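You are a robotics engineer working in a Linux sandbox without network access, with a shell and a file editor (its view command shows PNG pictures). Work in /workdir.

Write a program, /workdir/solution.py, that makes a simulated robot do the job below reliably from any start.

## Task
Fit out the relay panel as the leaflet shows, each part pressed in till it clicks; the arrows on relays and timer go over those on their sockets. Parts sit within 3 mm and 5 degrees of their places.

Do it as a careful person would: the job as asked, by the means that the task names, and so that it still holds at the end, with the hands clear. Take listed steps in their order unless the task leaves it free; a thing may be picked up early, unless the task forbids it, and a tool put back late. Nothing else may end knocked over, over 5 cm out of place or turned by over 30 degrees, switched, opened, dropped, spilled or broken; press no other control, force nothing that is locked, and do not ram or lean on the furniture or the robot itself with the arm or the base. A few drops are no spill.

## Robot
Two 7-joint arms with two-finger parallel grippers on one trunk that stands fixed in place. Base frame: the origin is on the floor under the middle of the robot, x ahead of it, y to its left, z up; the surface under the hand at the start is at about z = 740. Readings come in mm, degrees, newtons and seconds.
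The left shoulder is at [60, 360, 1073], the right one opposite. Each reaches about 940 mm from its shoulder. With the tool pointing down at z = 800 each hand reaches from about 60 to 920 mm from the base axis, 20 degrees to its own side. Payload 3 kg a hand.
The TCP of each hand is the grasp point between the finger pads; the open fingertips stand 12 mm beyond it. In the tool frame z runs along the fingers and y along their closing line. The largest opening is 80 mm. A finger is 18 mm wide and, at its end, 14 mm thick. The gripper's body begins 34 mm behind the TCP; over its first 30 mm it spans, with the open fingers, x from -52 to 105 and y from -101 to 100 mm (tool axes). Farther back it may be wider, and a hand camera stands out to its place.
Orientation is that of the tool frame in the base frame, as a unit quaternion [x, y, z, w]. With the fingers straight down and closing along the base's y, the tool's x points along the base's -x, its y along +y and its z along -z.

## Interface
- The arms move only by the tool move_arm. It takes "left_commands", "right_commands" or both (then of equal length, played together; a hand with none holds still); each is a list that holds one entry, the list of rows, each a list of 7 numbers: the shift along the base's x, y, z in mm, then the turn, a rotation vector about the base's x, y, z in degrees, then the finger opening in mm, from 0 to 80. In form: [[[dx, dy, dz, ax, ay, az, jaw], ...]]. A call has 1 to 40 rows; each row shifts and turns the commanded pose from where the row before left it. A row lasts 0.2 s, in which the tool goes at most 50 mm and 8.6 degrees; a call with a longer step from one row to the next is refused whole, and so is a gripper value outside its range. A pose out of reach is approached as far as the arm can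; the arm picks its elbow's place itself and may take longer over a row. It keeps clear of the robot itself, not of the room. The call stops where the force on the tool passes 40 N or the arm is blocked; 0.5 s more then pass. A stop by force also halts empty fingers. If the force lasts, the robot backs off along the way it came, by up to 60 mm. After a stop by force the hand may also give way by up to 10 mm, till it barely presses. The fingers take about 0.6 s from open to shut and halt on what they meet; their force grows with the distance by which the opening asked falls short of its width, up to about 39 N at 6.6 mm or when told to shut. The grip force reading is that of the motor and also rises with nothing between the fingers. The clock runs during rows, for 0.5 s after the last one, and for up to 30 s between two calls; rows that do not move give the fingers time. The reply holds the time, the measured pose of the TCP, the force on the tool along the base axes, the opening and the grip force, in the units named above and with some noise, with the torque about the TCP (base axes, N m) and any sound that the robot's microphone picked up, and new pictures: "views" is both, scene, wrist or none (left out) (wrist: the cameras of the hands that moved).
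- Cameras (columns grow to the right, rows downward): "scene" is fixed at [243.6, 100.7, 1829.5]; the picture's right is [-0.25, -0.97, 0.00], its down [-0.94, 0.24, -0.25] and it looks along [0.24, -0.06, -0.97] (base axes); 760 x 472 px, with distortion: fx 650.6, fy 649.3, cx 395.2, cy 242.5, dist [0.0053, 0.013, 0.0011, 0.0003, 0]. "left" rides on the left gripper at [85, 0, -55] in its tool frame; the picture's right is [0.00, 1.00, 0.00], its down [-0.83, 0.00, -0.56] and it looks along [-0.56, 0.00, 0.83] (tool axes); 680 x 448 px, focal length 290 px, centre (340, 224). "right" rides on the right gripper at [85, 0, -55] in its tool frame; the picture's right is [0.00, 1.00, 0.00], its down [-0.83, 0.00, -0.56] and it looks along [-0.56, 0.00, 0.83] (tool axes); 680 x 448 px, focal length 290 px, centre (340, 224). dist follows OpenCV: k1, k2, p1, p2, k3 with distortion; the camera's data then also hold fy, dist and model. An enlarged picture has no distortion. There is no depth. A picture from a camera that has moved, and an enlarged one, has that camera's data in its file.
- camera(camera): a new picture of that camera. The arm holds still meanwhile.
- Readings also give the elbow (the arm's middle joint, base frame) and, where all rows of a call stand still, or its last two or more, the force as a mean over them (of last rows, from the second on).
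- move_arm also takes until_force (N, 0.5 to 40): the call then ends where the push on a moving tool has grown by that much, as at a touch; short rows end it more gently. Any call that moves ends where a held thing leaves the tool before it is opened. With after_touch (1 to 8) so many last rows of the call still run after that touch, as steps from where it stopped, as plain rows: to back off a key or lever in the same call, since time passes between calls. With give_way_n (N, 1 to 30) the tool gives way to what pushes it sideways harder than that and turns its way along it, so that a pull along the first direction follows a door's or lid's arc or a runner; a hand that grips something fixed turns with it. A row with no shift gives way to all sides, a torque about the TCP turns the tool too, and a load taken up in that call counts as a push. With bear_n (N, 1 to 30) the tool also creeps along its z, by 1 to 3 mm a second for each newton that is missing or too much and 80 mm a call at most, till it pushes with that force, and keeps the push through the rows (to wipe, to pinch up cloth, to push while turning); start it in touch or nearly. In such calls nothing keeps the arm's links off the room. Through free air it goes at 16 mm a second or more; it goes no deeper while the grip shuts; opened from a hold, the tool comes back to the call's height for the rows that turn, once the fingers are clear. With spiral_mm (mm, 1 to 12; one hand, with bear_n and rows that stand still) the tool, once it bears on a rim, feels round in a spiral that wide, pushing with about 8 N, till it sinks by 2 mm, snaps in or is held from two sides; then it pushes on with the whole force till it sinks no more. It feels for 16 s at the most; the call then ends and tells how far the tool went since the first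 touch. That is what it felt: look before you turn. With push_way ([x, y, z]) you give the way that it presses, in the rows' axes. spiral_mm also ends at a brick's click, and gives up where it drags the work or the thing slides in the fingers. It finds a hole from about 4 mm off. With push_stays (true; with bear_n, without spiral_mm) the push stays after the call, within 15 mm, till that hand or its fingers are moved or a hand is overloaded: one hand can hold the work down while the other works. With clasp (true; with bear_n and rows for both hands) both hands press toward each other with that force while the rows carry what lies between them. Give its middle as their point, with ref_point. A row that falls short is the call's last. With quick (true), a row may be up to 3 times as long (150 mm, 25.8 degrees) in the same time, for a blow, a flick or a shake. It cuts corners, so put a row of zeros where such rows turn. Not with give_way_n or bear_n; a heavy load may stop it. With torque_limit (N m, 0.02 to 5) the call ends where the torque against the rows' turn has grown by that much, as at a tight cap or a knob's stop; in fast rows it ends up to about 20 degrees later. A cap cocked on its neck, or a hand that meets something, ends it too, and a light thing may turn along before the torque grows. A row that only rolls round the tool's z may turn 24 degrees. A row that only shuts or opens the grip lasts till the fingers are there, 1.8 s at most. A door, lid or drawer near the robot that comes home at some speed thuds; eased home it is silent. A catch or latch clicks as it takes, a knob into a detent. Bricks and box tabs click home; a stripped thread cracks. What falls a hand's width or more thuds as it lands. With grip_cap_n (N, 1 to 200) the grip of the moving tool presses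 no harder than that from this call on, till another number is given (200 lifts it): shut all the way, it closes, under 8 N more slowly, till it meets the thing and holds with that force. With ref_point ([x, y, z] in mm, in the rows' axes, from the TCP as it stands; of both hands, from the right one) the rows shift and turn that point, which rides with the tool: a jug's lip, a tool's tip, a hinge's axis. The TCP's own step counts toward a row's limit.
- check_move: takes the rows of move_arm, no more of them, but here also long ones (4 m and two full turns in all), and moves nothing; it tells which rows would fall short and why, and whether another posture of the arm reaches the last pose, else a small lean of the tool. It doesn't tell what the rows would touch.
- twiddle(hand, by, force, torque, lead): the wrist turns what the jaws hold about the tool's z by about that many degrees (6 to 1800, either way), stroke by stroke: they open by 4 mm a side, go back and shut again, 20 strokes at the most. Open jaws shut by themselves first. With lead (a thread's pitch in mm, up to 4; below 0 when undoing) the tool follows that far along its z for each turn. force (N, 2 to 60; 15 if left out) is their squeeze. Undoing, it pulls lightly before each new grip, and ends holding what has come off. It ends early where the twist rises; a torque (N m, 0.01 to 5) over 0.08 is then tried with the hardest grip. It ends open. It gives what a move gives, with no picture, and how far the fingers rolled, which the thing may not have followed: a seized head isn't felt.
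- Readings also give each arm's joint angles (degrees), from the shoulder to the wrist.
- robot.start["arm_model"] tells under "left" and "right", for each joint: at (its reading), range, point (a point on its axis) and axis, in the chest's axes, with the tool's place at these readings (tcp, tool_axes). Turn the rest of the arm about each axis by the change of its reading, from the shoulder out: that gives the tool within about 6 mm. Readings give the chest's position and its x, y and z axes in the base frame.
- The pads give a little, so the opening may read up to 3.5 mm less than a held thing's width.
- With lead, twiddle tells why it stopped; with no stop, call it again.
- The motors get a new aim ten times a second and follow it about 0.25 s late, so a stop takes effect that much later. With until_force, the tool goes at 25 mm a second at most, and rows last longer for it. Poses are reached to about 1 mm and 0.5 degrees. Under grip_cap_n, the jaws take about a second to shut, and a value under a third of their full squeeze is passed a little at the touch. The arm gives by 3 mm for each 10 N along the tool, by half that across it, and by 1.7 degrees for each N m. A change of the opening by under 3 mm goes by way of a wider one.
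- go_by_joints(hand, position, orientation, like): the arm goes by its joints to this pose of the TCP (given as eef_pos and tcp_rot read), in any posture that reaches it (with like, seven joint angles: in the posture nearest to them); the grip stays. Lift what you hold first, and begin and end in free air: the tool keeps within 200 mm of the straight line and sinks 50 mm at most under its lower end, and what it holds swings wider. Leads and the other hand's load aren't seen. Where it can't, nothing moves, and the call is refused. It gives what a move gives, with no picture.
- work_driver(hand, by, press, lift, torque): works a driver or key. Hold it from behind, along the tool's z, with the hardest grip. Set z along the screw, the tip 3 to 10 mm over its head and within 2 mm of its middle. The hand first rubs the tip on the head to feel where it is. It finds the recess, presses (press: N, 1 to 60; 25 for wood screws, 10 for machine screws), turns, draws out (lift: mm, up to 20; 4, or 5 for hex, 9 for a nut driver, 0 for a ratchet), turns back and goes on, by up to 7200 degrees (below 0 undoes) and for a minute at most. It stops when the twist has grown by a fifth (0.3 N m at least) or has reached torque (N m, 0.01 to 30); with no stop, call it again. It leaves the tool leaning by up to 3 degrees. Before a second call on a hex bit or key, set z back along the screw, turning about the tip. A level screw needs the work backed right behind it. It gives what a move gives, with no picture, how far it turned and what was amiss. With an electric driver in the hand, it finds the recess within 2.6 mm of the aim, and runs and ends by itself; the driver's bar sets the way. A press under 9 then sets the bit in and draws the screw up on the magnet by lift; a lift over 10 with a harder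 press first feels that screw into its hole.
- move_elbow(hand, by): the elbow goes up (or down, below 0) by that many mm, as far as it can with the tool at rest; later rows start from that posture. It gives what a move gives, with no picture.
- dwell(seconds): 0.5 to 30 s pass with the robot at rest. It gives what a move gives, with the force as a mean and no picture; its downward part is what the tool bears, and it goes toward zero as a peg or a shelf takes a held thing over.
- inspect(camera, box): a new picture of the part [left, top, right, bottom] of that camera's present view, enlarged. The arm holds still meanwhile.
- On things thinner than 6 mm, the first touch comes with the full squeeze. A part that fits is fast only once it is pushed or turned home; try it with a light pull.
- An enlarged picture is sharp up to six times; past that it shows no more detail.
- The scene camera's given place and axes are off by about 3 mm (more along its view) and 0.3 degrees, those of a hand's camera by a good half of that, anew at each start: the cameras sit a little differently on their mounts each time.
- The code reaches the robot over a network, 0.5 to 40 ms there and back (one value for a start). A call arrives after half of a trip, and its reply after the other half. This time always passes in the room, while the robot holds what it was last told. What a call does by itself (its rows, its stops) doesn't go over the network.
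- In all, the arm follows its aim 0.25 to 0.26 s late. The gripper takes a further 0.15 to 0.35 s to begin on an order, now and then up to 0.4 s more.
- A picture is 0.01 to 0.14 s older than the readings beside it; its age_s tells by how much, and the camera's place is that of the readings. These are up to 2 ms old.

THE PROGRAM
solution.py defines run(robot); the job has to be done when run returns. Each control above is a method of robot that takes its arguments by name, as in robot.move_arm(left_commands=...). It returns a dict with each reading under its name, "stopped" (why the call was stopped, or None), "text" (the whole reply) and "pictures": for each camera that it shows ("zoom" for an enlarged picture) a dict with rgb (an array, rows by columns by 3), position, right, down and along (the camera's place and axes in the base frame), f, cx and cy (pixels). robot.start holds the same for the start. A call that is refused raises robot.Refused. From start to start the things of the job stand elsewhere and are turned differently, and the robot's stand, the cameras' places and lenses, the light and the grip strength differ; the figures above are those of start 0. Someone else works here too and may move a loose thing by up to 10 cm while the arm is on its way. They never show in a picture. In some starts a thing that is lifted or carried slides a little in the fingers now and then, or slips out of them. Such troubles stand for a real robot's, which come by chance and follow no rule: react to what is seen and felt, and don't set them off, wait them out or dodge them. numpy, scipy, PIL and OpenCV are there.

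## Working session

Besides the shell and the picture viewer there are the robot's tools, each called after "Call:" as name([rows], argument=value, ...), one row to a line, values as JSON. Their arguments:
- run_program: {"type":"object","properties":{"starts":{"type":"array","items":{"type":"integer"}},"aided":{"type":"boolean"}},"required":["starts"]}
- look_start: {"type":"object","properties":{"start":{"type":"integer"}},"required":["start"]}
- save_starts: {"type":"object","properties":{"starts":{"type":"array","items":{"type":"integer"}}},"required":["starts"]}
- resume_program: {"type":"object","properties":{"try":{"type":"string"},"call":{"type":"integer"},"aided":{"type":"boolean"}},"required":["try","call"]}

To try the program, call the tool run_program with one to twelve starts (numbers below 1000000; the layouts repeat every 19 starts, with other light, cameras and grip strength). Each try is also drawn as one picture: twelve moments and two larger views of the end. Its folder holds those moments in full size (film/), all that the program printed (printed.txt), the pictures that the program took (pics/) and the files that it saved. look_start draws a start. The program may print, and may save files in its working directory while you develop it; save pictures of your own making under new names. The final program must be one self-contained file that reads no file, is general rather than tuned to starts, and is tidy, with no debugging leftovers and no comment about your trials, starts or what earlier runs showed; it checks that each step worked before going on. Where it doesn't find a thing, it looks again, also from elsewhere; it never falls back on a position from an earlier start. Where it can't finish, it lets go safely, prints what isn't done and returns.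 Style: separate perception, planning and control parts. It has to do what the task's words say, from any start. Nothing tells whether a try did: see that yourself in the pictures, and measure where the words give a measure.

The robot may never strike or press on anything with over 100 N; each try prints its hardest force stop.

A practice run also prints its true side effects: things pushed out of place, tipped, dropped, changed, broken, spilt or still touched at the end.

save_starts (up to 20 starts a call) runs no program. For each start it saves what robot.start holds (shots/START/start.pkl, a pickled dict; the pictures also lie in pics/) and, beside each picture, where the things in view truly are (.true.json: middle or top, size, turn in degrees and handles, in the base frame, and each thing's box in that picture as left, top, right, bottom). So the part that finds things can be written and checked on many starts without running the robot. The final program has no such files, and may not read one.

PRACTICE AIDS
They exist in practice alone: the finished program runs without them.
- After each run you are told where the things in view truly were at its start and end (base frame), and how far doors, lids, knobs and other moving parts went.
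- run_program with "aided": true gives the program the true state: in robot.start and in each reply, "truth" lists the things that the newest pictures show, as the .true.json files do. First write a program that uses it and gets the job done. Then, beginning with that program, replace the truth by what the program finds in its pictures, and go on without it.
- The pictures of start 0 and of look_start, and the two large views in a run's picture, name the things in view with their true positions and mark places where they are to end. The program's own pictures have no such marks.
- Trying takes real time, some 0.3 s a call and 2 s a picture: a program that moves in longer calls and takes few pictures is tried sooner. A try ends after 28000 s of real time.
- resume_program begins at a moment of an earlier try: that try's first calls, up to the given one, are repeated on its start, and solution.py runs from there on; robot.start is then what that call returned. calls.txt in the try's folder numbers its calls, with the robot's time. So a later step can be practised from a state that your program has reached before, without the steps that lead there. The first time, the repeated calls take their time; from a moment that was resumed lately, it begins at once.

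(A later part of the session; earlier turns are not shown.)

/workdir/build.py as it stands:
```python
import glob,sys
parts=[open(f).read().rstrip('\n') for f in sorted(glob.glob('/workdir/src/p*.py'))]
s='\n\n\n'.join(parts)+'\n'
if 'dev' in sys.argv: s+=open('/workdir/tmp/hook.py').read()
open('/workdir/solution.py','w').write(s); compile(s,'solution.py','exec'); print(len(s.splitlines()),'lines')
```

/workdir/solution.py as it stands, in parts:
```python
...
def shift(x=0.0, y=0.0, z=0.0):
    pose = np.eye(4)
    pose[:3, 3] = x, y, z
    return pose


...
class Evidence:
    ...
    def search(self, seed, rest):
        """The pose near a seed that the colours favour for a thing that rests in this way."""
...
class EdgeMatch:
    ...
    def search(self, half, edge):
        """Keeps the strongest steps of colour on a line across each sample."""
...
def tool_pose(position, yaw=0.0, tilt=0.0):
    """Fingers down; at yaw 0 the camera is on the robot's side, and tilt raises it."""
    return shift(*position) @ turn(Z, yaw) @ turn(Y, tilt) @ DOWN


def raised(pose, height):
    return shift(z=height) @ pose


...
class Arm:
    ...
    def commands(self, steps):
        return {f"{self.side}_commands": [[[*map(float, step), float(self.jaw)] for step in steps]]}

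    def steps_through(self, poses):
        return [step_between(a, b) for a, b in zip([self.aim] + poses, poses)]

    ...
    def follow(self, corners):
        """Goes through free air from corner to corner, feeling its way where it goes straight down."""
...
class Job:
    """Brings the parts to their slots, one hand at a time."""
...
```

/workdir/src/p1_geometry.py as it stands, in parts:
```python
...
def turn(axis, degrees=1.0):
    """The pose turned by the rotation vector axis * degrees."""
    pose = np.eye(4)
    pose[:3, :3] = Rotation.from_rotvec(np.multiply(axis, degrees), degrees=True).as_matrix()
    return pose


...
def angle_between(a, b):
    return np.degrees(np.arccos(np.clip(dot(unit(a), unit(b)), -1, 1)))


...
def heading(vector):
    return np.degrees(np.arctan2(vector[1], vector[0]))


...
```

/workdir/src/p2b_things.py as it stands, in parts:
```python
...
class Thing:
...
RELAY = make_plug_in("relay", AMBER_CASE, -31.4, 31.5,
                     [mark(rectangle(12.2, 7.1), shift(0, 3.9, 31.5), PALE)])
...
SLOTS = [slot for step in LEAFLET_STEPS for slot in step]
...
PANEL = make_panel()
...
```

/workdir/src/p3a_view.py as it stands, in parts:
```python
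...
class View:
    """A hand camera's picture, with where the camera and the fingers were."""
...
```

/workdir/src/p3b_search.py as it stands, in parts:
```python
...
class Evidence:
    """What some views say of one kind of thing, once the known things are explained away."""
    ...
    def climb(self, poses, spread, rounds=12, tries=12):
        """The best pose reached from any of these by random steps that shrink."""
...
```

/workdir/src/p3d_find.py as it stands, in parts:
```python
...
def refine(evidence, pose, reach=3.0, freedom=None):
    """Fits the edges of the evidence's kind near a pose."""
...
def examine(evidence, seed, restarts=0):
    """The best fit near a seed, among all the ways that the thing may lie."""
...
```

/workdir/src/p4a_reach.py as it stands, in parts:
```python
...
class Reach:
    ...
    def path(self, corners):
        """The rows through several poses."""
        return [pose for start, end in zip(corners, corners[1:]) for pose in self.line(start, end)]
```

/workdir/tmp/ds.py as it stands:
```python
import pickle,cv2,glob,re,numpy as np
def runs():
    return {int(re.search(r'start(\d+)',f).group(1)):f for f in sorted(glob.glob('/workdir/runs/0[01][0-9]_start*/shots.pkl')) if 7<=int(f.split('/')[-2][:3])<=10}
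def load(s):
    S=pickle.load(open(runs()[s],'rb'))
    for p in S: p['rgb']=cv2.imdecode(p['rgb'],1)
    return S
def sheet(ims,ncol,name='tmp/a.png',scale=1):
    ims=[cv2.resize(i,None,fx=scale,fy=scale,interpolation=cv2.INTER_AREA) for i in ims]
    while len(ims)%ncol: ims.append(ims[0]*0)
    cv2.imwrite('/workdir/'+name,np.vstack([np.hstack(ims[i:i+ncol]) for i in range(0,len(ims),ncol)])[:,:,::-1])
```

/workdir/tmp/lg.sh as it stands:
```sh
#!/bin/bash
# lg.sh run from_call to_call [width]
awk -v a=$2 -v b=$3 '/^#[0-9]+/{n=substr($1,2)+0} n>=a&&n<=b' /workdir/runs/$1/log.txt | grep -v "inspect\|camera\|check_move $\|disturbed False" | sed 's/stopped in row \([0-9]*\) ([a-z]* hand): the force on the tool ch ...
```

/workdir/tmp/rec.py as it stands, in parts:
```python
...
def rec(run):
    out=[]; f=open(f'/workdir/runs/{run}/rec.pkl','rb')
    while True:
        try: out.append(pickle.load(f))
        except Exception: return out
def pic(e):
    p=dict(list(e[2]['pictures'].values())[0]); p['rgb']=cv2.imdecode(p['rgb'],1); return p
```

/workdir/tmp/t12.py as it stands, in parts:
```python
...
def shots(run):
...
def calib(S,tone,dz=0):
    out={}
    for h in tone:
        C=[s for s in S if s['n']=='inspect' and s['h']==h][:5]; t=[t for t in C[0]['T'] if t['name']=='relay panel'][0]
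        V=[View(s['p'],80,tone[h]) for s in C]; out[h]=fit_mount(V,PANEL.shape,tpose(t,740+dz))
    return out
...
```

```bash
cd /workdir; cat tmp/rec.py; cat tmp/lab.py; tmp/lg.sh 015_start20 346 376 260 | cut -c1-300; tmp/lg.sh 015_start20 513 560 230 | grep -v "^#[0-9]* t[0-9]* [lr] n[0-9]* d.* uf0" | cut -c1-300 | head -40
```

```text
import pickle,cv2,numpy as np
def rec(run):
    out=[]; f=open(f'/workdir/runs/{run}/rec.pkl','rb')
    while True:
        try: out.append(pickle.load(f))
        except Exception: return out
def pic(e):
    p=dict(list(e[2]['pictures'].values())[0]); p['rgb']=cv2.imdecode(p['rgb'],1); return p
import sys,time; sys.path.insert(0,'/workdir/tmp')
from ds import *
import glob
for f in sorted(glob.glob('/workdir/src/p[0-5]*.py')): exec(compile(open(f).read(),f,'exec'))
cal=pickle.load(open('/workdir/tmp/cal.pkl','rb'))
COL=np.array([[255,0,255],[90,150,120],[230,200,140],[90,60,30],[0,0,0],[120,120,130],[255,255,255],[255,0,0],[255,120,0],[150,100,0],[0,0,255],[0,255,0]],np.uint8)
KN={'relay panel':PANEL,'cartridge fuse':FUSE,'fuse cover':COVER,'amber relay':RELAY,'blue timer':TIMER,'green terminal plug':GREEN_PLUG,'orange terminal plug':ORANGE_PLUG,'fuse board':BOARDS[0],'relay board':BOARDS[1],'relay panel leaflet':LEAFLET}
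def getviews(s,mounted=True):
    S=load(s); tone={h:mat_tone([p for p in S if p['tag']=='survey' and p['hand']==h]) for h in('left','right')}
    for p in S:
        p['view']=View(p,80,tone[p['hand']],cal[s,p['hand']][0] if mounted else np.eye(4)); p['view'].rgb=p['rgb']
    return S
def tpose(t,z=None):
    c=list(t['centre'])
    if z is not None: c[2]=z
    return shift(*c)@turn(Z,t['yaw'])
def draw(view,things,im=None,col=(255,0,255)):
    im=view.rgb.astype(np.uint8).copy() if im is None else im
    for th in things:
        m=EdgeMatch(view,th.kind.shape,th.pose,1)
        for p,a,s in zip(m.pixels,m.across,m.scale):
            t=np.array([a[1],-a[0]])*s*.4
            cv2.line(im,tuple(((p-t)*16).astype(int)),tuple(((p+t)*16).astype(int)),col,1,cv2.LINE_AA,4)
    return im
#346 t548 r n8 d[0.0, 0.0, 22.0] uf20 -> [389.8, -409.2, 819.8] F[0.0, -0.2, -1.0] w33.6 
#347 t550 r n5 d[0.0, 0.0, 65.4] uf0 -> [390.6, -409.2, 885.5] F[-0.5, 0.1, -0.2] w33.6 
#348 t552 r n9 d[97.1, 177.0, -0.0] uf0 -> [487.3, -231.5, 885.7] F[0.0, 0.0, -0.9] w33.6 
#349 joints r -> [487.2, -232.4, 885.4] [16.6, 6.0, 1.3, 140.5, -7.6, 44.0, -20.4] None
#350 t557 r n9 d[97.1, 177.0, -0.0] uf0 -> [584.5, -55.3, 885.5] F[0.8, 0.1, 0.3] w0.0 stopped in row 9 (right hand): the held thing left the tool; the commanded pose is now the meas
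PRINT relay K2: the hand was stopped on its way
> empty_hand
#351 t558 r n3 d[0.0, 0.0, 0.0] uf0 -> [584.5, -55.3, 885.5] F[0.8, -0.2, 0.1] w0.0 
> look_round [584.5, -55.3, 885.5]
#352 t559 r n3 d[0.0, 0.0, 0.0] uf0 -> [584.5, -55.3, 885.5] F[-0.1, -0.5, -0.1] w79.8 
#353 t562 r n7 d[-33.6, 55.7, 49.7] uf0 -> [551.1, 0.1, 935.5] F[0.2, 0.6, 0.2] w79.8 
#354 t564 r n7 d[-33.6, 55.7, 49.7] uf0 -> [517.1, 56.4, 984.7] F[-0.2, -0.3, -0.2] w79.8 
#356 t566 r n9 d[130.6, -224.8, 0.0] uf0 -> [647.9, -169.0, 984.9] F[0.4, -0.4, -0.4] w79.8 
#358 t568 r n6 d[24.3, 134.4, -4.9] uf0 -> [672.4, -33.6, 980.0] F[0.7, -0.3, 0.2] w79.8 
#360 t571 r n8 d[-183.0, -76.2, 17.8] uf0 -> [488.4, -111.4, 997.4] F[-0.5, 0.8, -0.4] w79.8 
< examine S(relay@[568.9, -70.7, 783.7]y-95.4t86.4 c0.59 e0.65)  [3.7s]
< find S(relay@[568.9, -70.7, 783.7]y-95.4t86.4 c0.59 e0.65)  [3.9s]
< update None leaflet@[859.1, -182.5, 740.0]y-109.9t0.0 | panel@[527.9, -87.3, 740.0]y-3.6t0.0 | fuse board@[525.8, 175.9, 740.0]y-86.2t0.0 | relay board@[531.7, -380.4, 740.0]y-89.0t0.0 | timer@[641.6, -430.1, 782.9]y59.6t0.0 | relay@[359.8, -288.7, 755.3]y-1
> choose relay K2
> study relay@[568.9, -70.7, 783.7]y-95.4t86.4
#363 t584 r n7 d[20.9, 133.1, -69.1] uf0 -> [509.9, 22.7, 928.6] F[-0.2, -0.1, -0.1] w79.8 
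#365 t587 r n8 d[108.7, -191.2, 0.0] uf0 -> [618.5, -168.1, 927.5] F[0.6, 0.5, 0.1] w79.8 
#367 t589 r n6 d[-10.9, 120.3, 0.0] uf0 -> [607.4, -47.9, 928.1] F[0.1, -1.2, 0.4] w79.8 
< examine S(relay@[558.2, -80.4, 774.7]y-33.7t85.5 c0.69 e0.59)  [4.1s]
< choose Move(relay@[558.2, -80.4, 774.7]y-33.7t85.5 right grasp[7.1, 0.0, -3.6] lean135.0 w34.0 gap8.0 sk0 rel8.0 -> [690.0, 36.0, 757.0]y-135.0t90.0 None c36.2)  [33.4s]
< in_slot False [558.2, -80.4, 774.7]y-33.7t85.5 seat [583.9, -56.8, 787.0]y-3.6t0.0 [0.0s]
> pick Move(relay@[558.2, -80.4, 774.7]y-33.7t85.5 right grasp[7.1, 0.0, -3.6] lean135.0 w34.0 gap8.0 sk0 rel8.0 -> [690.0, 36.0, 757.0]y-135.0t90.0 None c36.2)
#370 t602 r n8 d[-12.2, -9.0, -16.9] uf0 -> [594.8, -56.6, 911.2] F[0.2, 0.1, -0.4] w79.8 
#371 t604 r n8 d[-12.2, -9.0, -16.9] uf0 -> [583.6, -66.0, 894.9] F[0.7, -0.5, -0.6] w79.8 
#372 t606 r n8 d[-12.2, -9.0, -16.9] uf0 -> [570.4, -74.2, 877.2] F[-0.5, -0.8, 0.1] w79.8 
#373 t608 r n8 d[-12.2, -9.0, -16.9] uf0 -> [558.4, -83.4, 861.0] F[-0.4, 0.0, -0.2] w79.8 
#374 t610 r n8 d[0.0, 0.0, -37.9] uf6 -> [558.2, -83.4, 823.1] F[-0.4, 0.6, 0.4] w79.8 
#375 t612 r n3 d[0.0, 0.0, 0.0] uf0 -> [558.2, -83.4, 823.1] F[0.5, 0.1, 1.0] w49.7 
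< hover S(relay@[557.0, -80.0, 774.7]y-34.8t85.5 c0.20 e0.51) from [558.2, -80.4, 774.7]y-33.7t85.5
! pick something has been moved
PRINT relay K2: something has been moved
> empty_hand
< examine S(relay@[554.8, -70.8, 777.4]y122.2t75.9 c0.75 e0.55)  [3.7s]
! study the relay is not where it was
! choose the relay is not where it was
PRINT relay K2: the relay is not where it was
> empty_hand
> look_round [560.3, -69.1, 790.1]
< examine S(relay@[573.7, -64.3, 774.3]y-100.9t104.7 c0.54 e0.65)  [3.3s]
< find S(relay@[573.7, -64.3, 774.3]y-100.9t104.7 c0.54 e0.65)  [3.5s]
< update None leaflet@[859.6, -182.3, 740.0]y-109.8t0.0 | panel@[527.8, -87.1, 740.0]y-3.6t0.0 | fuse board@[525.9, 176.0, 740.0]y-86.2t0.0 | relay board@[531.6, -380.3, 740.0]y-88.9t0.0 | timer@[642.1, -430.2, 782.4]y59.4t0.0 | r
> choose relay K2
> study relay@[573.7, -64.3, 774.3]y-100.9t104.7
< examine S(relay@[563.0, -62.6, 784.0]y76.3t89.2 c0.75 e0.63)  [5.6s]
< choose Move(relay@[563.0, -62.6, 784.0]y76.3t89.2 right grasp[10.0, 0.0, 3.5] lean90.0 w34.0 gap8.0 sk0 rel8.0 -> [735.0, -63.0, 757.0]y-105.0t90.0 None c30.0)  [42.4s]
< in_slot False [563.0, -62.6, 784.0]y76.3t89.2 seat [583.9, -56.6, 787.0]y-3.6t0.0 [0.0s]
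> pick Move(relay@[563.0, -62.6, 784.0]y76.3t89.2 right grasp[10.0, 0.0, 3.5] lean90.0 w34.0 gap8.0 sk0 rel8.0 -> [735.0, -63.0, 757.0]y-105.0t90.0 None c30.0)
#533 joints r -> [594.6, -48.1, 892.2] [28.8, 25.3, 1.4, 111.5, 0.4, 43.7, -50.5] None
< hover S(relay@[562.2, -64.0, 784.0]y73.9t89.2 c-0.23 e0.51) from [563.0, -62.6, 784.0]y76.3t89.2
! pick something has been moved
PRINT relay K2: something has been moved
> empty_hand
#539 t918 r n7 d[0.0, 0.0, 33.9] uf10 -> [560.3, -62.7, 869.8] F[0.0, -0.2, 0.2] w49.9 
> look_round [563.0, -62.6, 784.0]
#541 joints r -> [559.9, -61.7, 870.4] [31.2, 23.1, 0.0, 118.8, -3.4, 40.3, -146.9] None
#546 joints r -> [494.8, 48.2, 984.5] [42.0, 21.6, 0.3, 99.8, 3.1, 73.3, 10.7] None
< examine S(green plug@[491.0, -404.6, 749.0]y-13.4t3.6 c0.78 e0.61)  [1.1s]
< find S(green plug@[491.0, -404.6, 749.0]y-13.4t3.6 c0.78 e0.61)  [1.4s]
< update None leaflet@[859.5, -182.4, 740.0]y-109.9t0.0 | panel@[527.9, -87.2, 740.0]y-3.6t0.0 | fuse board@[526.0, 175.9, 740.0]y-86.2t0.0 | relay board@[531.5, -380.2, 740.0]y-89.0t0.0 | timer@[641.8, -430.3, 782.2]y59.3t0.0 | r
> choose relay K2
> study relay@[566.5, -65.4, 785.1]y100.2t96.8
< examine S(relay@[572.0, -70.5, 784.7]y44.2t80.4 c0.73 e0.57)  [4.9s]
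```

```bash
cd /workdir; cat > tmp/mont.py <<'E'
import sys; sys.path.insert(0,'/workdir/tmp')
from rec import *
R=rec(sys.argv[1]); ims=[]
for n in map(int,sys.argv[2:]):
    im=pic(R[n])['rgb'].copy(); cv2.putText(im,str(n),(5,25),0,0.8,(255,255,0),2); ims.append(cv2.resize(im,(510,336)))
while len(ims)%3: ims.append(0*ims[0])
cv2.imwrite('/workdir/tmp/m.png',np.vstack([np.hstack(ims[i:i+3]) for i in range(0,len(ims),3)])[...,::-1])
E
grep -n "inspect\|camera" runs/015_start20/log.txt | sed 's/.*#//' | awk '$1>350 && $1<640' | tr '\n' ' '; python3 tmp/mont.py 015_start20 364 366 368
```

```text
355 camera  357 camera  359 camera  361 camera  364 inspect  366 inspect  368 inspect  376 camera  384 camera  386 camera  388 camera  391 camera  394 inspect  396 inspect  398 inspect  404 camera  409 camera  411 camera  413 camera  416 camera  418 inspect  420 inspect  422 inspect  424 inspect  426 inspect  428 inspect  434 camera  440 camera  442 camera  444 camera  447 camera  450 inspect  452 inspect  454 inspect  460 camera  470 camera  472 camera  474 camera  477 camera  480 inspect  482 inspect  484 inspect  491 camera  499 camera  501 camera  503 camera  506 camera  509 inspect  511 inspect  513 inspect  516 camera  518 camera  520 camera  523 camera  526 inspect  528 inspect  530 inspect  537 camera  545 camera  548 camera  550 camera  553 camera  556 inspect  558 inspect  560 inspect  568 camera  578 camera  580 camera  582 camera  585 camera  588 inspect  590 inspect  592 inspect  598 camera  607 inspect  614 inspect  621 inspect  634 inspect  636 inspect  638 inspect  
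```

View /workdir/tmp/m.png

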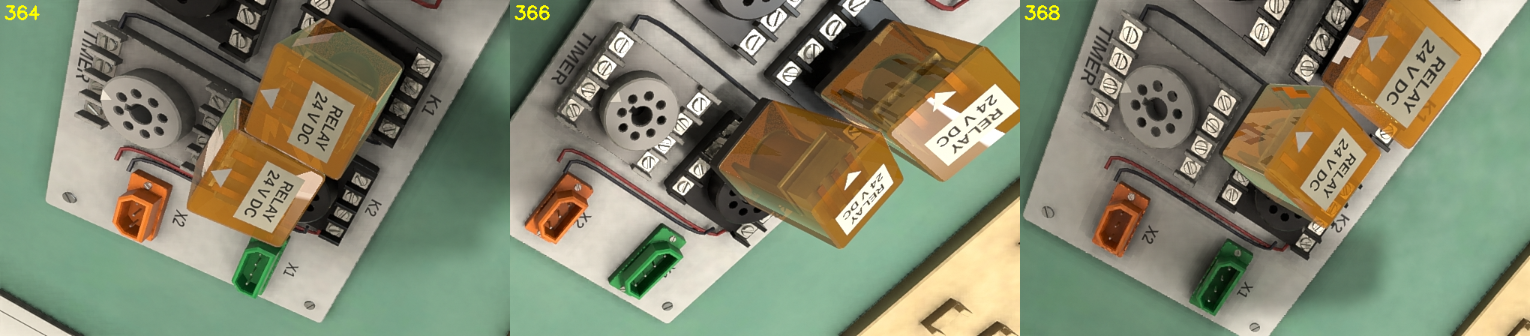

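```bash
cd /workdir; ls runs/015_start0 runs/015_start0/film | head -40; cat > /tmp/a.py <<'E'
import sys; sys.path.insert(0,'/workdir/tmp')
from rec import *
R=rec('015_start0')
for n in (108,109,110,111,112,113,114):
    e=R[n]; r=e[2]
    print(n,e[0],r.get('text','')[:900] if n in (111,113) else '', r.get('left_elbow'), r.get('right_elbow'), r.get('left_eef_pos'), r.get('right_eef_pos'), r.get('right_tcp_rot'))
E
python3 /tmp/a.py
```

```text
runs/015_start0:
calls.txt
film
film.png
log.txt
pics
printed.txt
rec.pkl
solution.py

runs/015_start0/film:
00_0s.png
01_12s.png
02_30s.png
03_69s.png
04_80s.png
05_93s.png
06_112s.png
07_126s.png
08_142s.png
09_159s.png
10_187s.png
11_206s.png
108 move_arm  [-75.0, 362.5, 1370.5] [128.8, -280.0, 1383.9] [400.7, 389.9, 1099.5] [360.5, 66.5, 967.3] [-0.459, 0.888, -0.009, -0.009]
109 go_by_joints  [-71.7, 362.3, 1373.3] [125.1, -275.0, 1385.4] [400.8, 389.8, 1099.4] [361.4, 66.4, 966.8] [-0.459, 0.888, -0.005, -0.012]
110 move_arm  [-75.3, 361.2, 1371.8] [176.5, -144.6, 1288.6] [400.7, 390.0, 1099.4] [344.7, 255.3, 912.9] [-0.626, 0.78, -0.014, -0.015]
111 move_arm time: 195.6
left_eef_pos: [400.7, 389.7, 1099.4]
left_tcp_rot: [-0.002, 1.0, -0.001, -0.001]
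left_wrist_force: [0.4, -0.6, 0.1]
left_ft_torque: [0.04, -0.04, 0.02]
left_width: 29.5
left_gripper_force: 0.0
left_joint angles: [-1.4, -38.7, -3.1, 150.3, -2.0, 68.5, -3.0]
left_elbow: [-75.3, 361.2, 1371.8]
right_eef_pos: [344.8, 255.1, 913.2]
right_tcp_rot: [-0.626, 0.78, -0.013, -0.013]
right_wrist_force: [-0.1, 0.4, 0.5]
right_ft_torque: [-0.01, -0.01, 0.01]
right_width: 80.1
right_gripper_force: 0.0
right_joint angles: [58.9, 33.5, 7.6, 94.2, -6.0, 54.7, -8.6]
right_elbow: [175.7, -147.2, 1290.1]
right hand out of reach, approached as far as the arm can: row 1 (row 1: the arm would meet the other arm; short by 9.0 mm and 1.0 degrees)
right joints allow a turn about the tool's z of: [160.0, -10.0]
chest position: [-0.0, -0.2, 1072.9]
chest axes: [[1.0, 0.0, 0.0], [0.0, 1.0, 0.0], [0.0, 0.0 [-75.3, 361.2, 1371.8] [175.7, -147.2, 1290.1] [400.7, 389.7, 1099.4] [344.8, 255.1, 913.2] [-0.626, 0.78, -0.013, -0.013]
112 move_arm  [-75.3, 361.2, 1371.8] [175.7, -147.2, 1290.1] [400.7, 389.7, 1099.5] [344.7, 255.1, 913.2] [-0.626, 0.78, -0.013, -0.013]
113 move_arm time: 197.9
left_eef_pos: [400.7, 389.7, 1099.4]
left_tcp_rot: [-0.002, 1.0, -0.001, -0.001]
left_wrist_force: [-1.5, -0.3, -0.2]
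left_ft_torque: [0.01, 0.0, 0.02]
left_width: 29.5
left_gripper_force: 0.0
left_joint angles: [-1.5, -38.7, -3.1, 150.3, -2.0, 68.5, -3.0]
left_elbow: [-75.3, 361.2, 1371.8]
right_eef_pos: [344.7, 255.1, 913.2]
right_tcp_rot: [-0.626, 0.78, -0.013, -0.013]
right_wrist_force: [0.4, 0.7, 0.3]
right_ft_torque: [0.01, 0.0, 0.03]
right_width: 80.1
right_gripper_force: 0.0
right_joint angles: [58.9, 33.5, 7.6, 94.2, -6.0, 54.7, -8.6]
right_elbow: [175.7, -147.2, 1290.1]
right hand out of reach, approached as far as the arm can: row 1 (row 1: the arm would meet the other arm; short by 8.0 mm and 2.0 degrees)
right joints allow a turn about the tool's z of: [160.0, -10.0]
chest position: [-0.0, -0.2, 1072.9]
chest axes: [[1.0, 0.0, 0.0], [0.0, 1.0, 0.0], [0.0, 0.0, 1. [-75.3, 361.2, 1371.8] [175.7, -147.2, 1290.1] [400.7, 389.7, 1099.4] [344.7, 255.1, 913.2] [-0.626, 0.78, -0.013, -0.013]
114 move_arm  [-75.3, 361.2, 1371.8] [175.7, -147.2, 1290.1] [400.7, 389.7, 1099.4] [344.7, 255.1, 913.2] [-0.626, 0.78, -0.013, -0.013]
```

View /workdir/runs/015_start0/film.png

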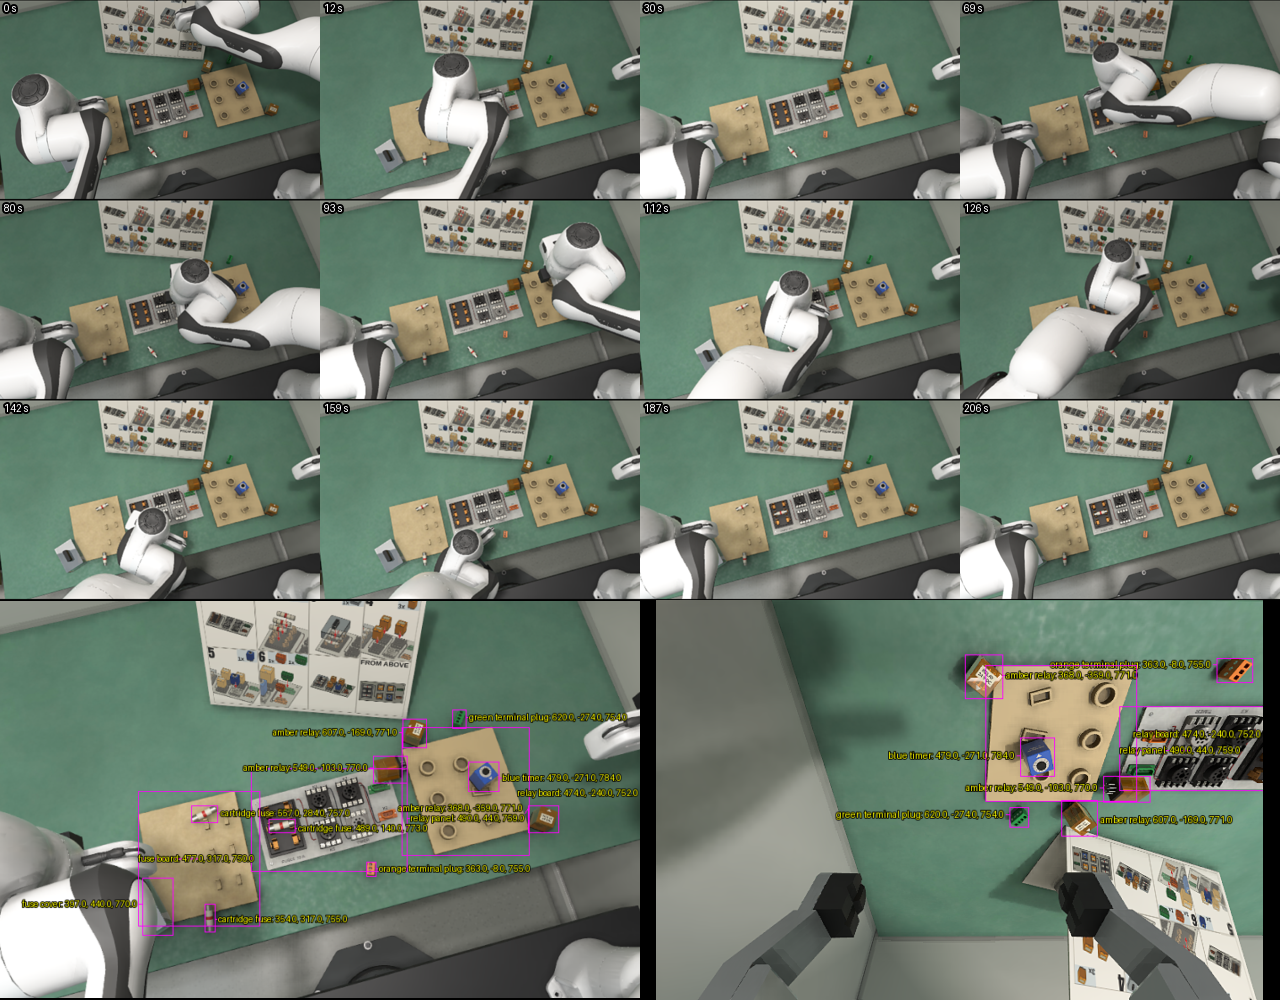

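```bash
cd /workdir; python3 build.py >/dev/null; cat >> solution.py <<'E'

import re
def run(robot):
    job=Job(robot)
    for arm in job.arms.values():
        arm.follow([raised(arm.aim, max(1040 - arm.aim[2, 3], 1)), arm.rest])
    for idle,work in (('left','right'),('right','left')):
        I,W=job.arms[idle],job.arms[work]; s=-I.reach.sign
        for park in [(400,390,1100,0),(380,430,1230,0),(400,400,1300,0),(380,430,1230,60),(380,430,1230,-60)]:
            I.follow([tool_pose([park[0],s*park[1],park[2]],s*park[3])])
            print(idle,park,'elbow',I.readings[idle+'_elbow'],'joints',I.readings[idle+'_joint angles'])
            for z in (790,900,1020):
                line=[]
                for x in (330,450,570):
                    for yaw in (-30,50,130):
                        a=tool_pose([x,-s*60,z],s*yaw); poses=W.reach.line(W.aim,a); poses=poses[::-3][::-1]
                        k=len(poses); poses+=[shift(y=s*20*(i+1))@a for i in range(26)]
                        t=robot.check_move(**W.commands(W.steps_through(poses)))['text']
                        m=re.search(r'\(row (\d+): ([^;]*)',t)
                        line.append('   -  ' if not m else f"{(int(m[1])-k)*20-60:5d}{'*' if 'other arm' in m[2] else ' '}")
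                    line.append('|')
                print('   z',z,*line)
        I.follow([I.rest])
E
```

```text
(no output)
```

Call:
run_program(starts=[0], aided=true)

```text
start 0: the program ran to its end; ended at 53 s after 297 calls; force stops 0; side effects: none; picture: runs/016_start0/film.png
truly, at the start (base frame, mm): relay panel middle [490.0, 44.0, 759.0], turned -90.0 degrees; cartridge fuse middle [557.0, 284.0, 757.0], turned 103.0 degrees; cartridge fuse middle [354.0, 317.0, 755.0], turned -11.0 degrees; cartridge fuse middle [331.0, 133.0, 747.0], turned -155.0 degrees; fuse cover middle [397.0, 440.0, 770.0], turned 107.0 degrees; amber relay middle [548.0, -103.0, 770.0], turned 175.0 degrees; amber relay middle [607.0, -169.0, 771.0], turned 143.0 degrees; amber relay middle [368.0, -359.0, 771.0], turned 53.0 degrees; blue timer middle [479.0, -271.0, 784.0], turned -69.0 degrees; green terminal plug middle [620.0, -274.0, 754.0], turned -38.0 degrees; orange terminal plug middle [363.0, -8.0, 755.0], turned -20.0 degrees; relay panel leaflet middle [814.0, -5.0, 873.0], turned -110.0 degrees; fuse board middle [477.0, 317.0, 750.0], turned -91.0 degrees; relay board middle [474.0, -240.0, 752.0], turned -90.0 degrees
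truly, at the end (base frame, mm): relay panel middle [490.0, 44.0, 759.0], turned -90.0 degrees; cartridge fuse middle [557.0, 284.0, 757.0], turned 103.0 degrees; cartridge fuse middle [354.0, 317.0, 755.0], turned -11.0 degrees; cartridge fuse middle [331.0, 133.0, 747.0], turned -155.0 degrees; fuse cover middle [397.0, 440.0, 770.0], turned 107.0 degrees; amber relay middle [548.0, -103.0, 770.0], turned 175.0 degrees; amber relay middle [607.0, -169.0, 771.0], turned 143.0 degrees; amber relay middle [368.0, -359.0, 771.0], turned 53.0 degrees; blue timer middle [479.0, -271.0, 784.0], turned -69.0 degrees; green terminal plug middle [620.0, -274.0, 754.0], turned -38.0 degrees; orange terminal plug middle [363.0, -8.0, 755.0], turned -20.0 degrees; fuse board middle [477.0, 317.0, 750.0], turned -91.0 degrees; relay board middle [474.0, -240.0, 752.0], turned -90.0 degrees
   280    280  |
   z 1020   400    400    400  |   340    340    340  |   260    260    260  |
left (380, 430, 1230, 60) elbow [-77.6, 310.0, 1367.1] joints [-18.0, -41.0, 3.9, 132.4, 2.5, 88.8, 44.6]
   z 790   400    400    400  |   360    360    360  |   280    280    280  |
   z 900   420    420    420  |   360    360    360  |   280    280    280  |
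   z 1020   320*   320*   320* |   340*   340*   340* |   260    260    260  |
left (380, 430, 1230, -60) elbow [-92.8, 419.4, 1356.3] joints [13.5, -43.6, -17.2, 132.2, -11.6, 90.3, -59.3]
   z 790   400    400    400  |   360    360    360  |   280    280    280  |
   z 900   420    420    420  |   360    360    360  |   280    280    280  |
   z 1020   340*   340*   340* |   340    340    340  |   260    260    260  |
right (400, 390, 1100, 0) elbow [-79.4, -378.5, 1368.6] joints [3.1, -39.3, -7.2, 150.5, -4.9, 68.7, -0.7]
   z 790   400    400    400  |   360    360    360  |   280    280    280  |
   z 900   340*   340*   340* |   280*   280*   280* |   280    280    280  |
   z 1020   240*   240*   240* |   280*   280*   280* |   260    260    260  |
right (380, 430, 1230, 0) elbow [-90.6, -375.4, 1362.3] joints [1.3, -42.0, -9.1, 132.7, -6.1, 88.9, -5.4]
   z 790   400    400    400  |   360    360    360  |   280    280    280  |
   z 900   420    420    420  |   360    360    360  |   280    280    280  |
   z 1020   320*   320*   320* |   340    340    340  |   260    260    260  |
right (400, 400, 1300, 0) elbow [-58.8, -372.7, 1378.8] joints [2.7, -35.8, -6.0, 118.4, -3.5, 97.3, -2.6]
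   z 790   400    400    400  |   360    360    360  |   280    280    280  |
   z 900   420    420    420  |   360    360    360  |   280    280    280  |
   z 1020   400    400    400  |   340    340    340  |   260    260    260  |
right (380, 430, 1230, 60) elbow [-84.7, -325.4, 1365.6] joints [-13.3, -41.3, 0.6, 133.0, 0.5, 88.2, 47.0]
   z 790   400    400    400  |   360    360    360  |   280    280    280  |
   z 900   420    420    420  |   360    360    360  |   280    280    280  |
   z 1020   300*   300*   300* |   340*   340*   340* |   260    260    260  |
right (380, 430, 1230, -60) elbow [-93.2, -441.0, 1354.3] joints [19.0, -44.9, -20.5, 132.1, -14.1, 91.0, -56.4]
   z 790   400    400    400  |   360    360    360  |   280    280    280  |
   z 900   420    420    420  |   360    360    360  |   280    280    280  |
   z 1020   340*   340*   340* |   340    340    340  |   260    260    260  |
```

```bash
cd /workdir; cat tmp/t11.py tmp/t12.py | cut -c1-220; grep -n "fit_mount\|> calibrate\|> survey" runs/015_start20/log.txt | cut -c1-200; grep "< update" runs/015_start20/log.txt | sed -n 2p | cut -c1-1200; nproc; free -g | head -2
```

```text
exec(open('/workdir/tmp/lab.py').read())
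from rec import *
np.set_printoptions(suppress=True,linewidth=150)
def nomof(p):
    nom=shift(*p['position']); nom[:3,:3]=Rotation.from_matrix(np.array([p['right'],p['down'],p['along']]).T).as_matrix(); return nom
def poseof(r,h):
    P=shift(*r[h+'_eef_pos']); P[:3,:3]=Rotation.from_quat(r[h+'_tcp_rot']).as_matrix(); return P
if __name__=='__main__':
 for run in ['014_start14','014_start27','014_start21','014_start3']:
  R=rec(run); D={'left':[],'right':[]}; RT={'left':[],'right':[]}
  for i,(n,kw,r) in enumerate(R):
    if 'right_eef_pos' in r: last=r; lk=kw
    if n in('inspect','camera'):
        h=kw['camera']; P=poseof(last,h); tool=nomof(list(r['pictures'].values())[0])@inverse(HAND_CAMERA)
        D[h].append(step_between(P,tool)); RT[h].append(P[:3,:3])
  for k,v in D.items():
      v=np.array(v); A=np.concatenate([np.c_[np.eye(3),M] for M in RT[k]]); x=np.linalg.lstsq(A,v[:,:3].ravel(),rcond=None)[0]
      st=step_between(poseof(R[0][2],k),nomof(R[0][2]['pictures'][k])@inverse(HAND_CAMERA))
      print(run,k,len(v),'mean',v.mean(0).round(2),'sd',v.std(0)[:3].round(2),'base/tool',x.round(2),'at start',st[:3].round(2))
exec(open('/workdir/tmp/t11.py').read().split('if __name__')[0])
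def truth(r):
    T=r['truth']; return T if isinstance(T,list) else sum([v['things'] if isinstance(v,dict) else v for v in T.values()],[])
def shots(run):
    R=rec(run); S=[]; off={'left':[],'right':[]}
    for i,e in enumerate(R):
        n,kw,r=e
        if 'right_eef_pos' in r: last=r
        if n in('inspect','camera'):
            h=kw['camera']; p=pic(e); P=poseof(last,h); off[h].append(carry(P,HAND_CAMERA[:3,3])-p['position'])
            S.append(dict(i=i,n=n,h=h,p=p,P=P,w=last[h+'_width'],T=truth(r)))
    for s in S: s['p']['position']=np.array(s['p']['position'])+np.mean(off[s['h']],0)
    tone={h:mat_tone([s['p'] for s in S[:8] if s['h']==h]) for h in off}
    return S,tone
def calib(S,tone,dz=0):
    out={}
    for h in tone:
        C=[s for s in S if s['n']=='inspect' and s['h']==h][:5]; t=[t for t in C[0]['T'] if t['name']=='relay panel'][0]
        V=[View(s['p'],80,tone[h]) for s in C]; out[h]=fit_mount(V,PANEL.shape,tpose(t,740+dz))
    return out
if __name__=='__main__':
  dz=float(sys.argv[1]); E=[];H=[];M=[]
  for run in ['014_start14','014_start27','014_start21','014_start3']:
    S,tone=shots(run); C=calib(S,tone,dz)
    for h in C: M.append(step_between(np.eye(4),C[h][0]))
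    I=[s for s in S if s['n']=='inspect'][10:70]; k=0
    while k<len(I):
        s=I[k]; h=s['h']
        if s['w']>79 and k+2<len(I) and I[k+2]['w']>79 and I[k+2]['i']-s['i']<12:
            V=[View(q['p'],80,tone[h],C[h][0]) for q in I[k:k+3]]; k+=3
            t=min(s['T'],key=lambda t:sum(np.linalg.norm(v.project(np.array(t['centre'],float))[0]-v.size/2) for v in V)); kind=KN[t['name']]
            if t['tilt'] or not kind.holds: continue
            P,e=fit_edges(V,kind.shape,tpose(t)); 
            if e>.6: E.append(P[:3,3]-t['centre'])
        else:
            k+=1; T=[t for t in s['T'] if np.linalg.norm(t['centre']-s['P'][:3,3])<30 and KN[t['name']].holds and not t['tilt']]
            if T and s['w']<36:
                v=View(s['p'],s['w'],tone[h],C[h][0]); f=fit_in_hand([v],KN[T[0]['name']],tpose(T[0])); H.append(s['P'][:3,:3].T@(f.thing.position-T[0]['centre']))
  for n,v in(('mount',M),('study',E),('hand',H)): print(n,len(v),np.mean(v,0).round(2),np.std(v,0).round(2))
6:> survey .
52:> calibrate
70:< fit_mount ([-1.5, 0.2, -0.9]y-0.2t0.1, [528.2, -87.0, 740.0]y-3.6t0.0, 0.81)  [0.7s]
74:> calibrate
94:< fit_mount ([-0.6, -0.2, 0.3]y-0.1t0.1, [528.0, -87.1, 740.0]y-3.8t0.0, 0.80)  [0.9s]
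< update None leaflet@[859.1, -182.5, 740.0]y-109.9t0.0 | panel@[527.9, -87.3, 740.0]y-3.6t0.0 | fuse board@[525.8, 175.9, 740.0]y-86.2t0.0 | relay board@[531.7, -380.4, 740.0]y-89.0t0.0 | timer@[641.6, -430.1, 782.9]y59.6t0.0 | relay@[359.8, -288.7, 755.3]y-119.5t90.6 | green plug@[489.0, -402.6, 756.1]y-122.2t90.0 | orange plug@[435.8, -229.0, 755.6]y54.4t0.0 | fuse@[432.1, -81.3, 773.0]y-3.6t0.0 | fuse@[434.2, -48.4, 773.0]y176.4t0.0 | fuse@[430.0, -114.3, 773.0]y176.4t0.0 | fuse cover@[432.1, -81.3, 779.3]y176.4t0.0 | relay@[520.1, -52.8, 787.0]y-3.6t0.0 | relay@[568.9, -70.7, 783.7]y-95.4t86.4 [5.6s]
2
               total        used        free      shared  buff/cache   available
Mem:               3           0           3           0           0           3
```

```bash
cd /workdir; cat > tmp/t14.py <<'E'
exec(open('/workdir/tmp/t12.py').read().split('if __name__')[0])
S,tone=shots('015_start20'); C=calib(S,tone)
by={s['i']:s for s in S}
def P(x,y,z,yaw): return shift(x,y,z)@turn(Z,yaw)
panel=P(527.9,-87.2,740,-3.6)
known=[Thing(PANEL,panel)]+[Thing(s.kind,panel@s.seat) for s in SLOTS[:5]]
cases=[]
for ids in [(364,366,368),(394,396,398),(424,426,428),(450,452,454),(480,482,484),(509,511,513),(526,528,530),(556,558,560),(588,590,592)]:
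    V=[]
    for i in ids:
        s=by[i]; v=View(s['p'],80,tone[s['h']],C[s['h']][0]); v.rgb=s['p']['rgb']; V.append(v)
    t=min([t for t in by[ids[-1]]['T'] if t['name']=='amber relay'],key=lambda t:np.linalg.norm(np.array(t['centre'])-[565,-68,790]))
    cases.append((ids,V,t))
if __name__=='__main__':
  for ids,V,t in cases:
    t0=time.time(); s=examine(Evidence(RELAY,V,known),np.array([565,-72,782.]),20); p=s.thing.pose
    print(ids,t['centre'],t['yaw'],t['tilt'],'->',p[:3,3].round(1),round(heading(p[:3,0])),round(angle_between(p[:3,2],Z)),round(s.colours,2),round(s.edges,2),f'{time.time()-t0:.1f}s')
E
OMP_NUM_THREADS=1 python3 tmp/t14.py
```

```text
Traceback (most recent call last):
  File "/workdir/tmp/t14.py", line 1, in <module>
    exec(open('/workdir/tmp/t12.py').read().split('if __name__')[0])
    ~~~~^^^^^^^^^^^^^^^^^^^^^^^^^^^^^^^^^^^^^^^^^^^^^^^^^^^^^^^^^^^^
  File "<string>", line 1
    exec(open('/workdir/tmp/t11.py').read().split('
                                                  ^
SyntaxError: unterminated string literal (detected at line 1)
```

```bash
cd /workdir; sed -i "1s/.*/exec(open('\/workdir\/tmp\/t12.py').read().rsplit('if __name__',1)[0])/" tmp/t14.py; OMP_NUM_THREADS=1 python3 tmp/t14.py
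```

```text
(364, 366, 368) [563.0, -70.0, 790.0] -8.0 24 -> [562.9 -70.5 790.3] -9 25 0.71 0.91 3.2s
(394, 396, 398) [563.0, -70.0, 790.0] -8.0 24 -> [560.7 -70.1 778.5] -167 52 0.61 0.61 5.5s
(424, 426, 428) [563.0, -70.0, 790.0] -8.0 24 -> [559.5 -78.6 779.1] 174 86 0.67 0.6 5.4s
(450, 452, 454) [563.0, -70.0, 790.0] -8.0 24 -> [559.6 -76.5 771.7] -175 79 0.75 0.57 5.9s
(480, 482, 484) [561.0, -69.0, 790.0] -7.0 24 -> [560.7 -69.3 789.9] -7 24 0.76 0.9 3.0s
(509, 511, 513) [560.0, -69.0, 791.0] -6.0 26 -> [571.3 -73.7 782.2] -132 81 0.76 0.55 4.3s
(526, 528, 530) [560.0, -69.0, 791.0] -6.0 26 -> [556.2 -75.5 778.6] -177 73 0.78 0.63 4.1s
(556, 558, 560) [560.0, -69.0, 791.0] -6.0 26 -> [560.4 -69.3 790.4] 78 26 0.68 0.82 3.1s
(588, 590, 592) [560.0, -69.0, 791.0] -6.0 26 -> [558.3 -70.2 781.3] 8 56 0.71 0.64 5.1s
```

```bash
cd /workdir; cat > tmp/t15.py <<'E'
exec(open('/workdir/tmp/t14.py').read().rsplit('if __name__',1)[0])
for ids,V,t in cases:
    ev=Evidence(RELAY,V,known); T=np.array(t['centre']); out={}
    for name,n,rounds,reach in (('a',1,12,5.0),('b',4,12,5.0),('c',8,16,5.0)):
        t0=time.time(); ok=0; near=0; N=20
        for k in range(N):
            starts=[]
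            for j in range(n):
                p=shift(565,-72,782); p[:3,:3]=Rotation.random(random_state=ev.chance).as_matrix(); starts.append(p)
            p=ev.climb(starts,[5,5,5,20,20,20],rounds)
            s=refine(ev,p,reach); q=s.thing.pose
            ok+=s.edges>0.8; near+=angle_between(p[:3,2],Z)<45
        out[name]=(ok,near,round((time.time()-t0)/N,2))
    print(ids,out)
E
OMP_NUM_THREADS=1 python3 tmp/t15.py
```

```text
(364, 366, 368) {'a': (np.int64(1), np.int64(1), 0.14), 'b': (np.int64(1), np.int64(2), 0.13), 'c': (np.int64(1), np.int64(2), 0.13)}
(394, 396, 398) {'a': (np.int64(2), np.int64(2), 0.09), 'b': (np.int64(1), np.int64(3), 0.13), 'c': (np.int64(4), np.int64(12), 0.11)}
(424, 426, 428) {'a': (np.int64(1), np.int64(1), 0.09), 'b': (np.int64(1), np.int64(5), 0.1), 'c': (np.int64(0), np.int64(7), 0.11)}
(450, 452, 454) {'a': (np.int64(1), np.int64(2), 0.09), 'b': (np.int64(2), np.int64(5), 0.1), 'c': (np.int64(2), np.int64(5), 0.12)}
(480, 482, 484) {'a': (np.int64(1), np.int64(2), 0.12), 'b': (np.int64(1), np.int64(5), 0.11), 'c': (np.int64(1), np.int64(5), 0.12)}
(509, 511, 513) {'a': (np.int64(0), np.int64(0), 0.1), 'b': (np.int64(0), np.int64(0), 0.11), 'c': (np.int64(3), np.int64(7), 0.12)}
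(526, 528, 530) {'a': (np.int64(0), np.int64(0), 0.09), 'b': (np.int64(0), np.int64(1), 0.1), 'c': (np.int64(1), np.int64(2), 0.12)}
(556, 558, 560) {'a': (np.int64(0), np.int64(0), 0.1), 'b': (np.int64(1), np.int64(4), 0.11), 'c': (np.int64(1), np.int64(1), 0.14)}
(588, 590, 592) {'a': (np.int64(0), np.int64(1), 0.1), 'b': (np.int64(0), np.int64(2), 0.11), 'c': (np.int64(1), np.int64(3), 0.15)}
```

```bash
cd /workdir; cat runs/01[45]_*/log.txt | awk '/^> study/{s=1} /^< examine/&&s{print; s=0}' | sed 's/< examine S(//; s/@.*t\([0-9.]*\) c/ t\1 c/; s/)//' | awk '{k=$1; for(i=1;i<=NF;i++) if($i ~ /^e0/) e=substr($i,2); a[k]=a[k]" "e} END{for(k in a) print k, a[k]}' | while read k r; do echo $k $(echo $r | tr ' ' '\n' | sort | tr '\n' ' '); done; echo; cat runs/01[45]_*/log.txt | grep "^< hover" | sed 's/< hover S(//; s/@.*t\([0-9.]*\) c/ t\1 c/; s/).*//' | awk '{k=$1; a[k]=a[k]" "substr($NF,2)} END{for(k in a) print k, a[k]}' | while read k r; do echo $k $(echo $r | tr ' ' '\n' | sort | tr '\n' ' '); done
```

```text
orange 0.93 0.93 0.93
relay 0.55 0.57 0.59 0.59 0.61 0.61 0.63 0.63 0.78 0.80 0.84 0.85 0.88 0.88 0.89 0.90 0.90 0.90 0.91 0.91 0.91 0.91 0.92 0.92 0.92 0.93 0.93
timer 0.85 0.89 0.92 0.92 0.92
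leaflet 0.60 0.66 0.70 0.72
fuse 0.76 0.77 0.80 0.81 0.82 0.84 0.84 0.86 0.87 0.88 0.91 0.91 0.91 0.92 0.93 0.93 0.93 0.94 0.94 0.94 0.94 0.94 0.94 0.95 0.95 0.95 0.96 0.96 0.96 0.97
green 0.83 0.84 0.94

orange 0.83 0.84 0.90 0.93
relay 0.09 0.42 0.43 0.51 0.51 0.51 0.55 0.59 0.72 0.75 0.77 0.79 0.80 0.82 0.85 0.85 0.86 0.86 0.86 0.87 0.87 0.88 0.88 0.88 0.89 0.89 0.89 0.90 0.91 0.92 0.92 0.92 0.92 0.93 0.93
timer 0.84 0.85 0.87 0.88 0.90 0.91
fuse 0.79 0.80 0.82 0.83 0.83 0.83 0.83 0.84 0.84 0.84 0.84 0.84 0.84 0.85 0.85 0.85 0.85 0.85 0.86 0.86 0.86 0.86 0.86 0.86 0.86 0.87 0.87 0.87 0.87 0.87 0.87 0.87 0.87 0.88 0.88 0.88 0.88 0.88 0.88 0.89 0.89 0.89 0.90 0.90 0.90 0.90 0.91 0.91 0.92 0.92 0.92 0.94 0.95 0.95 0.95
green 0.83 0.85 0.87 0.90
```

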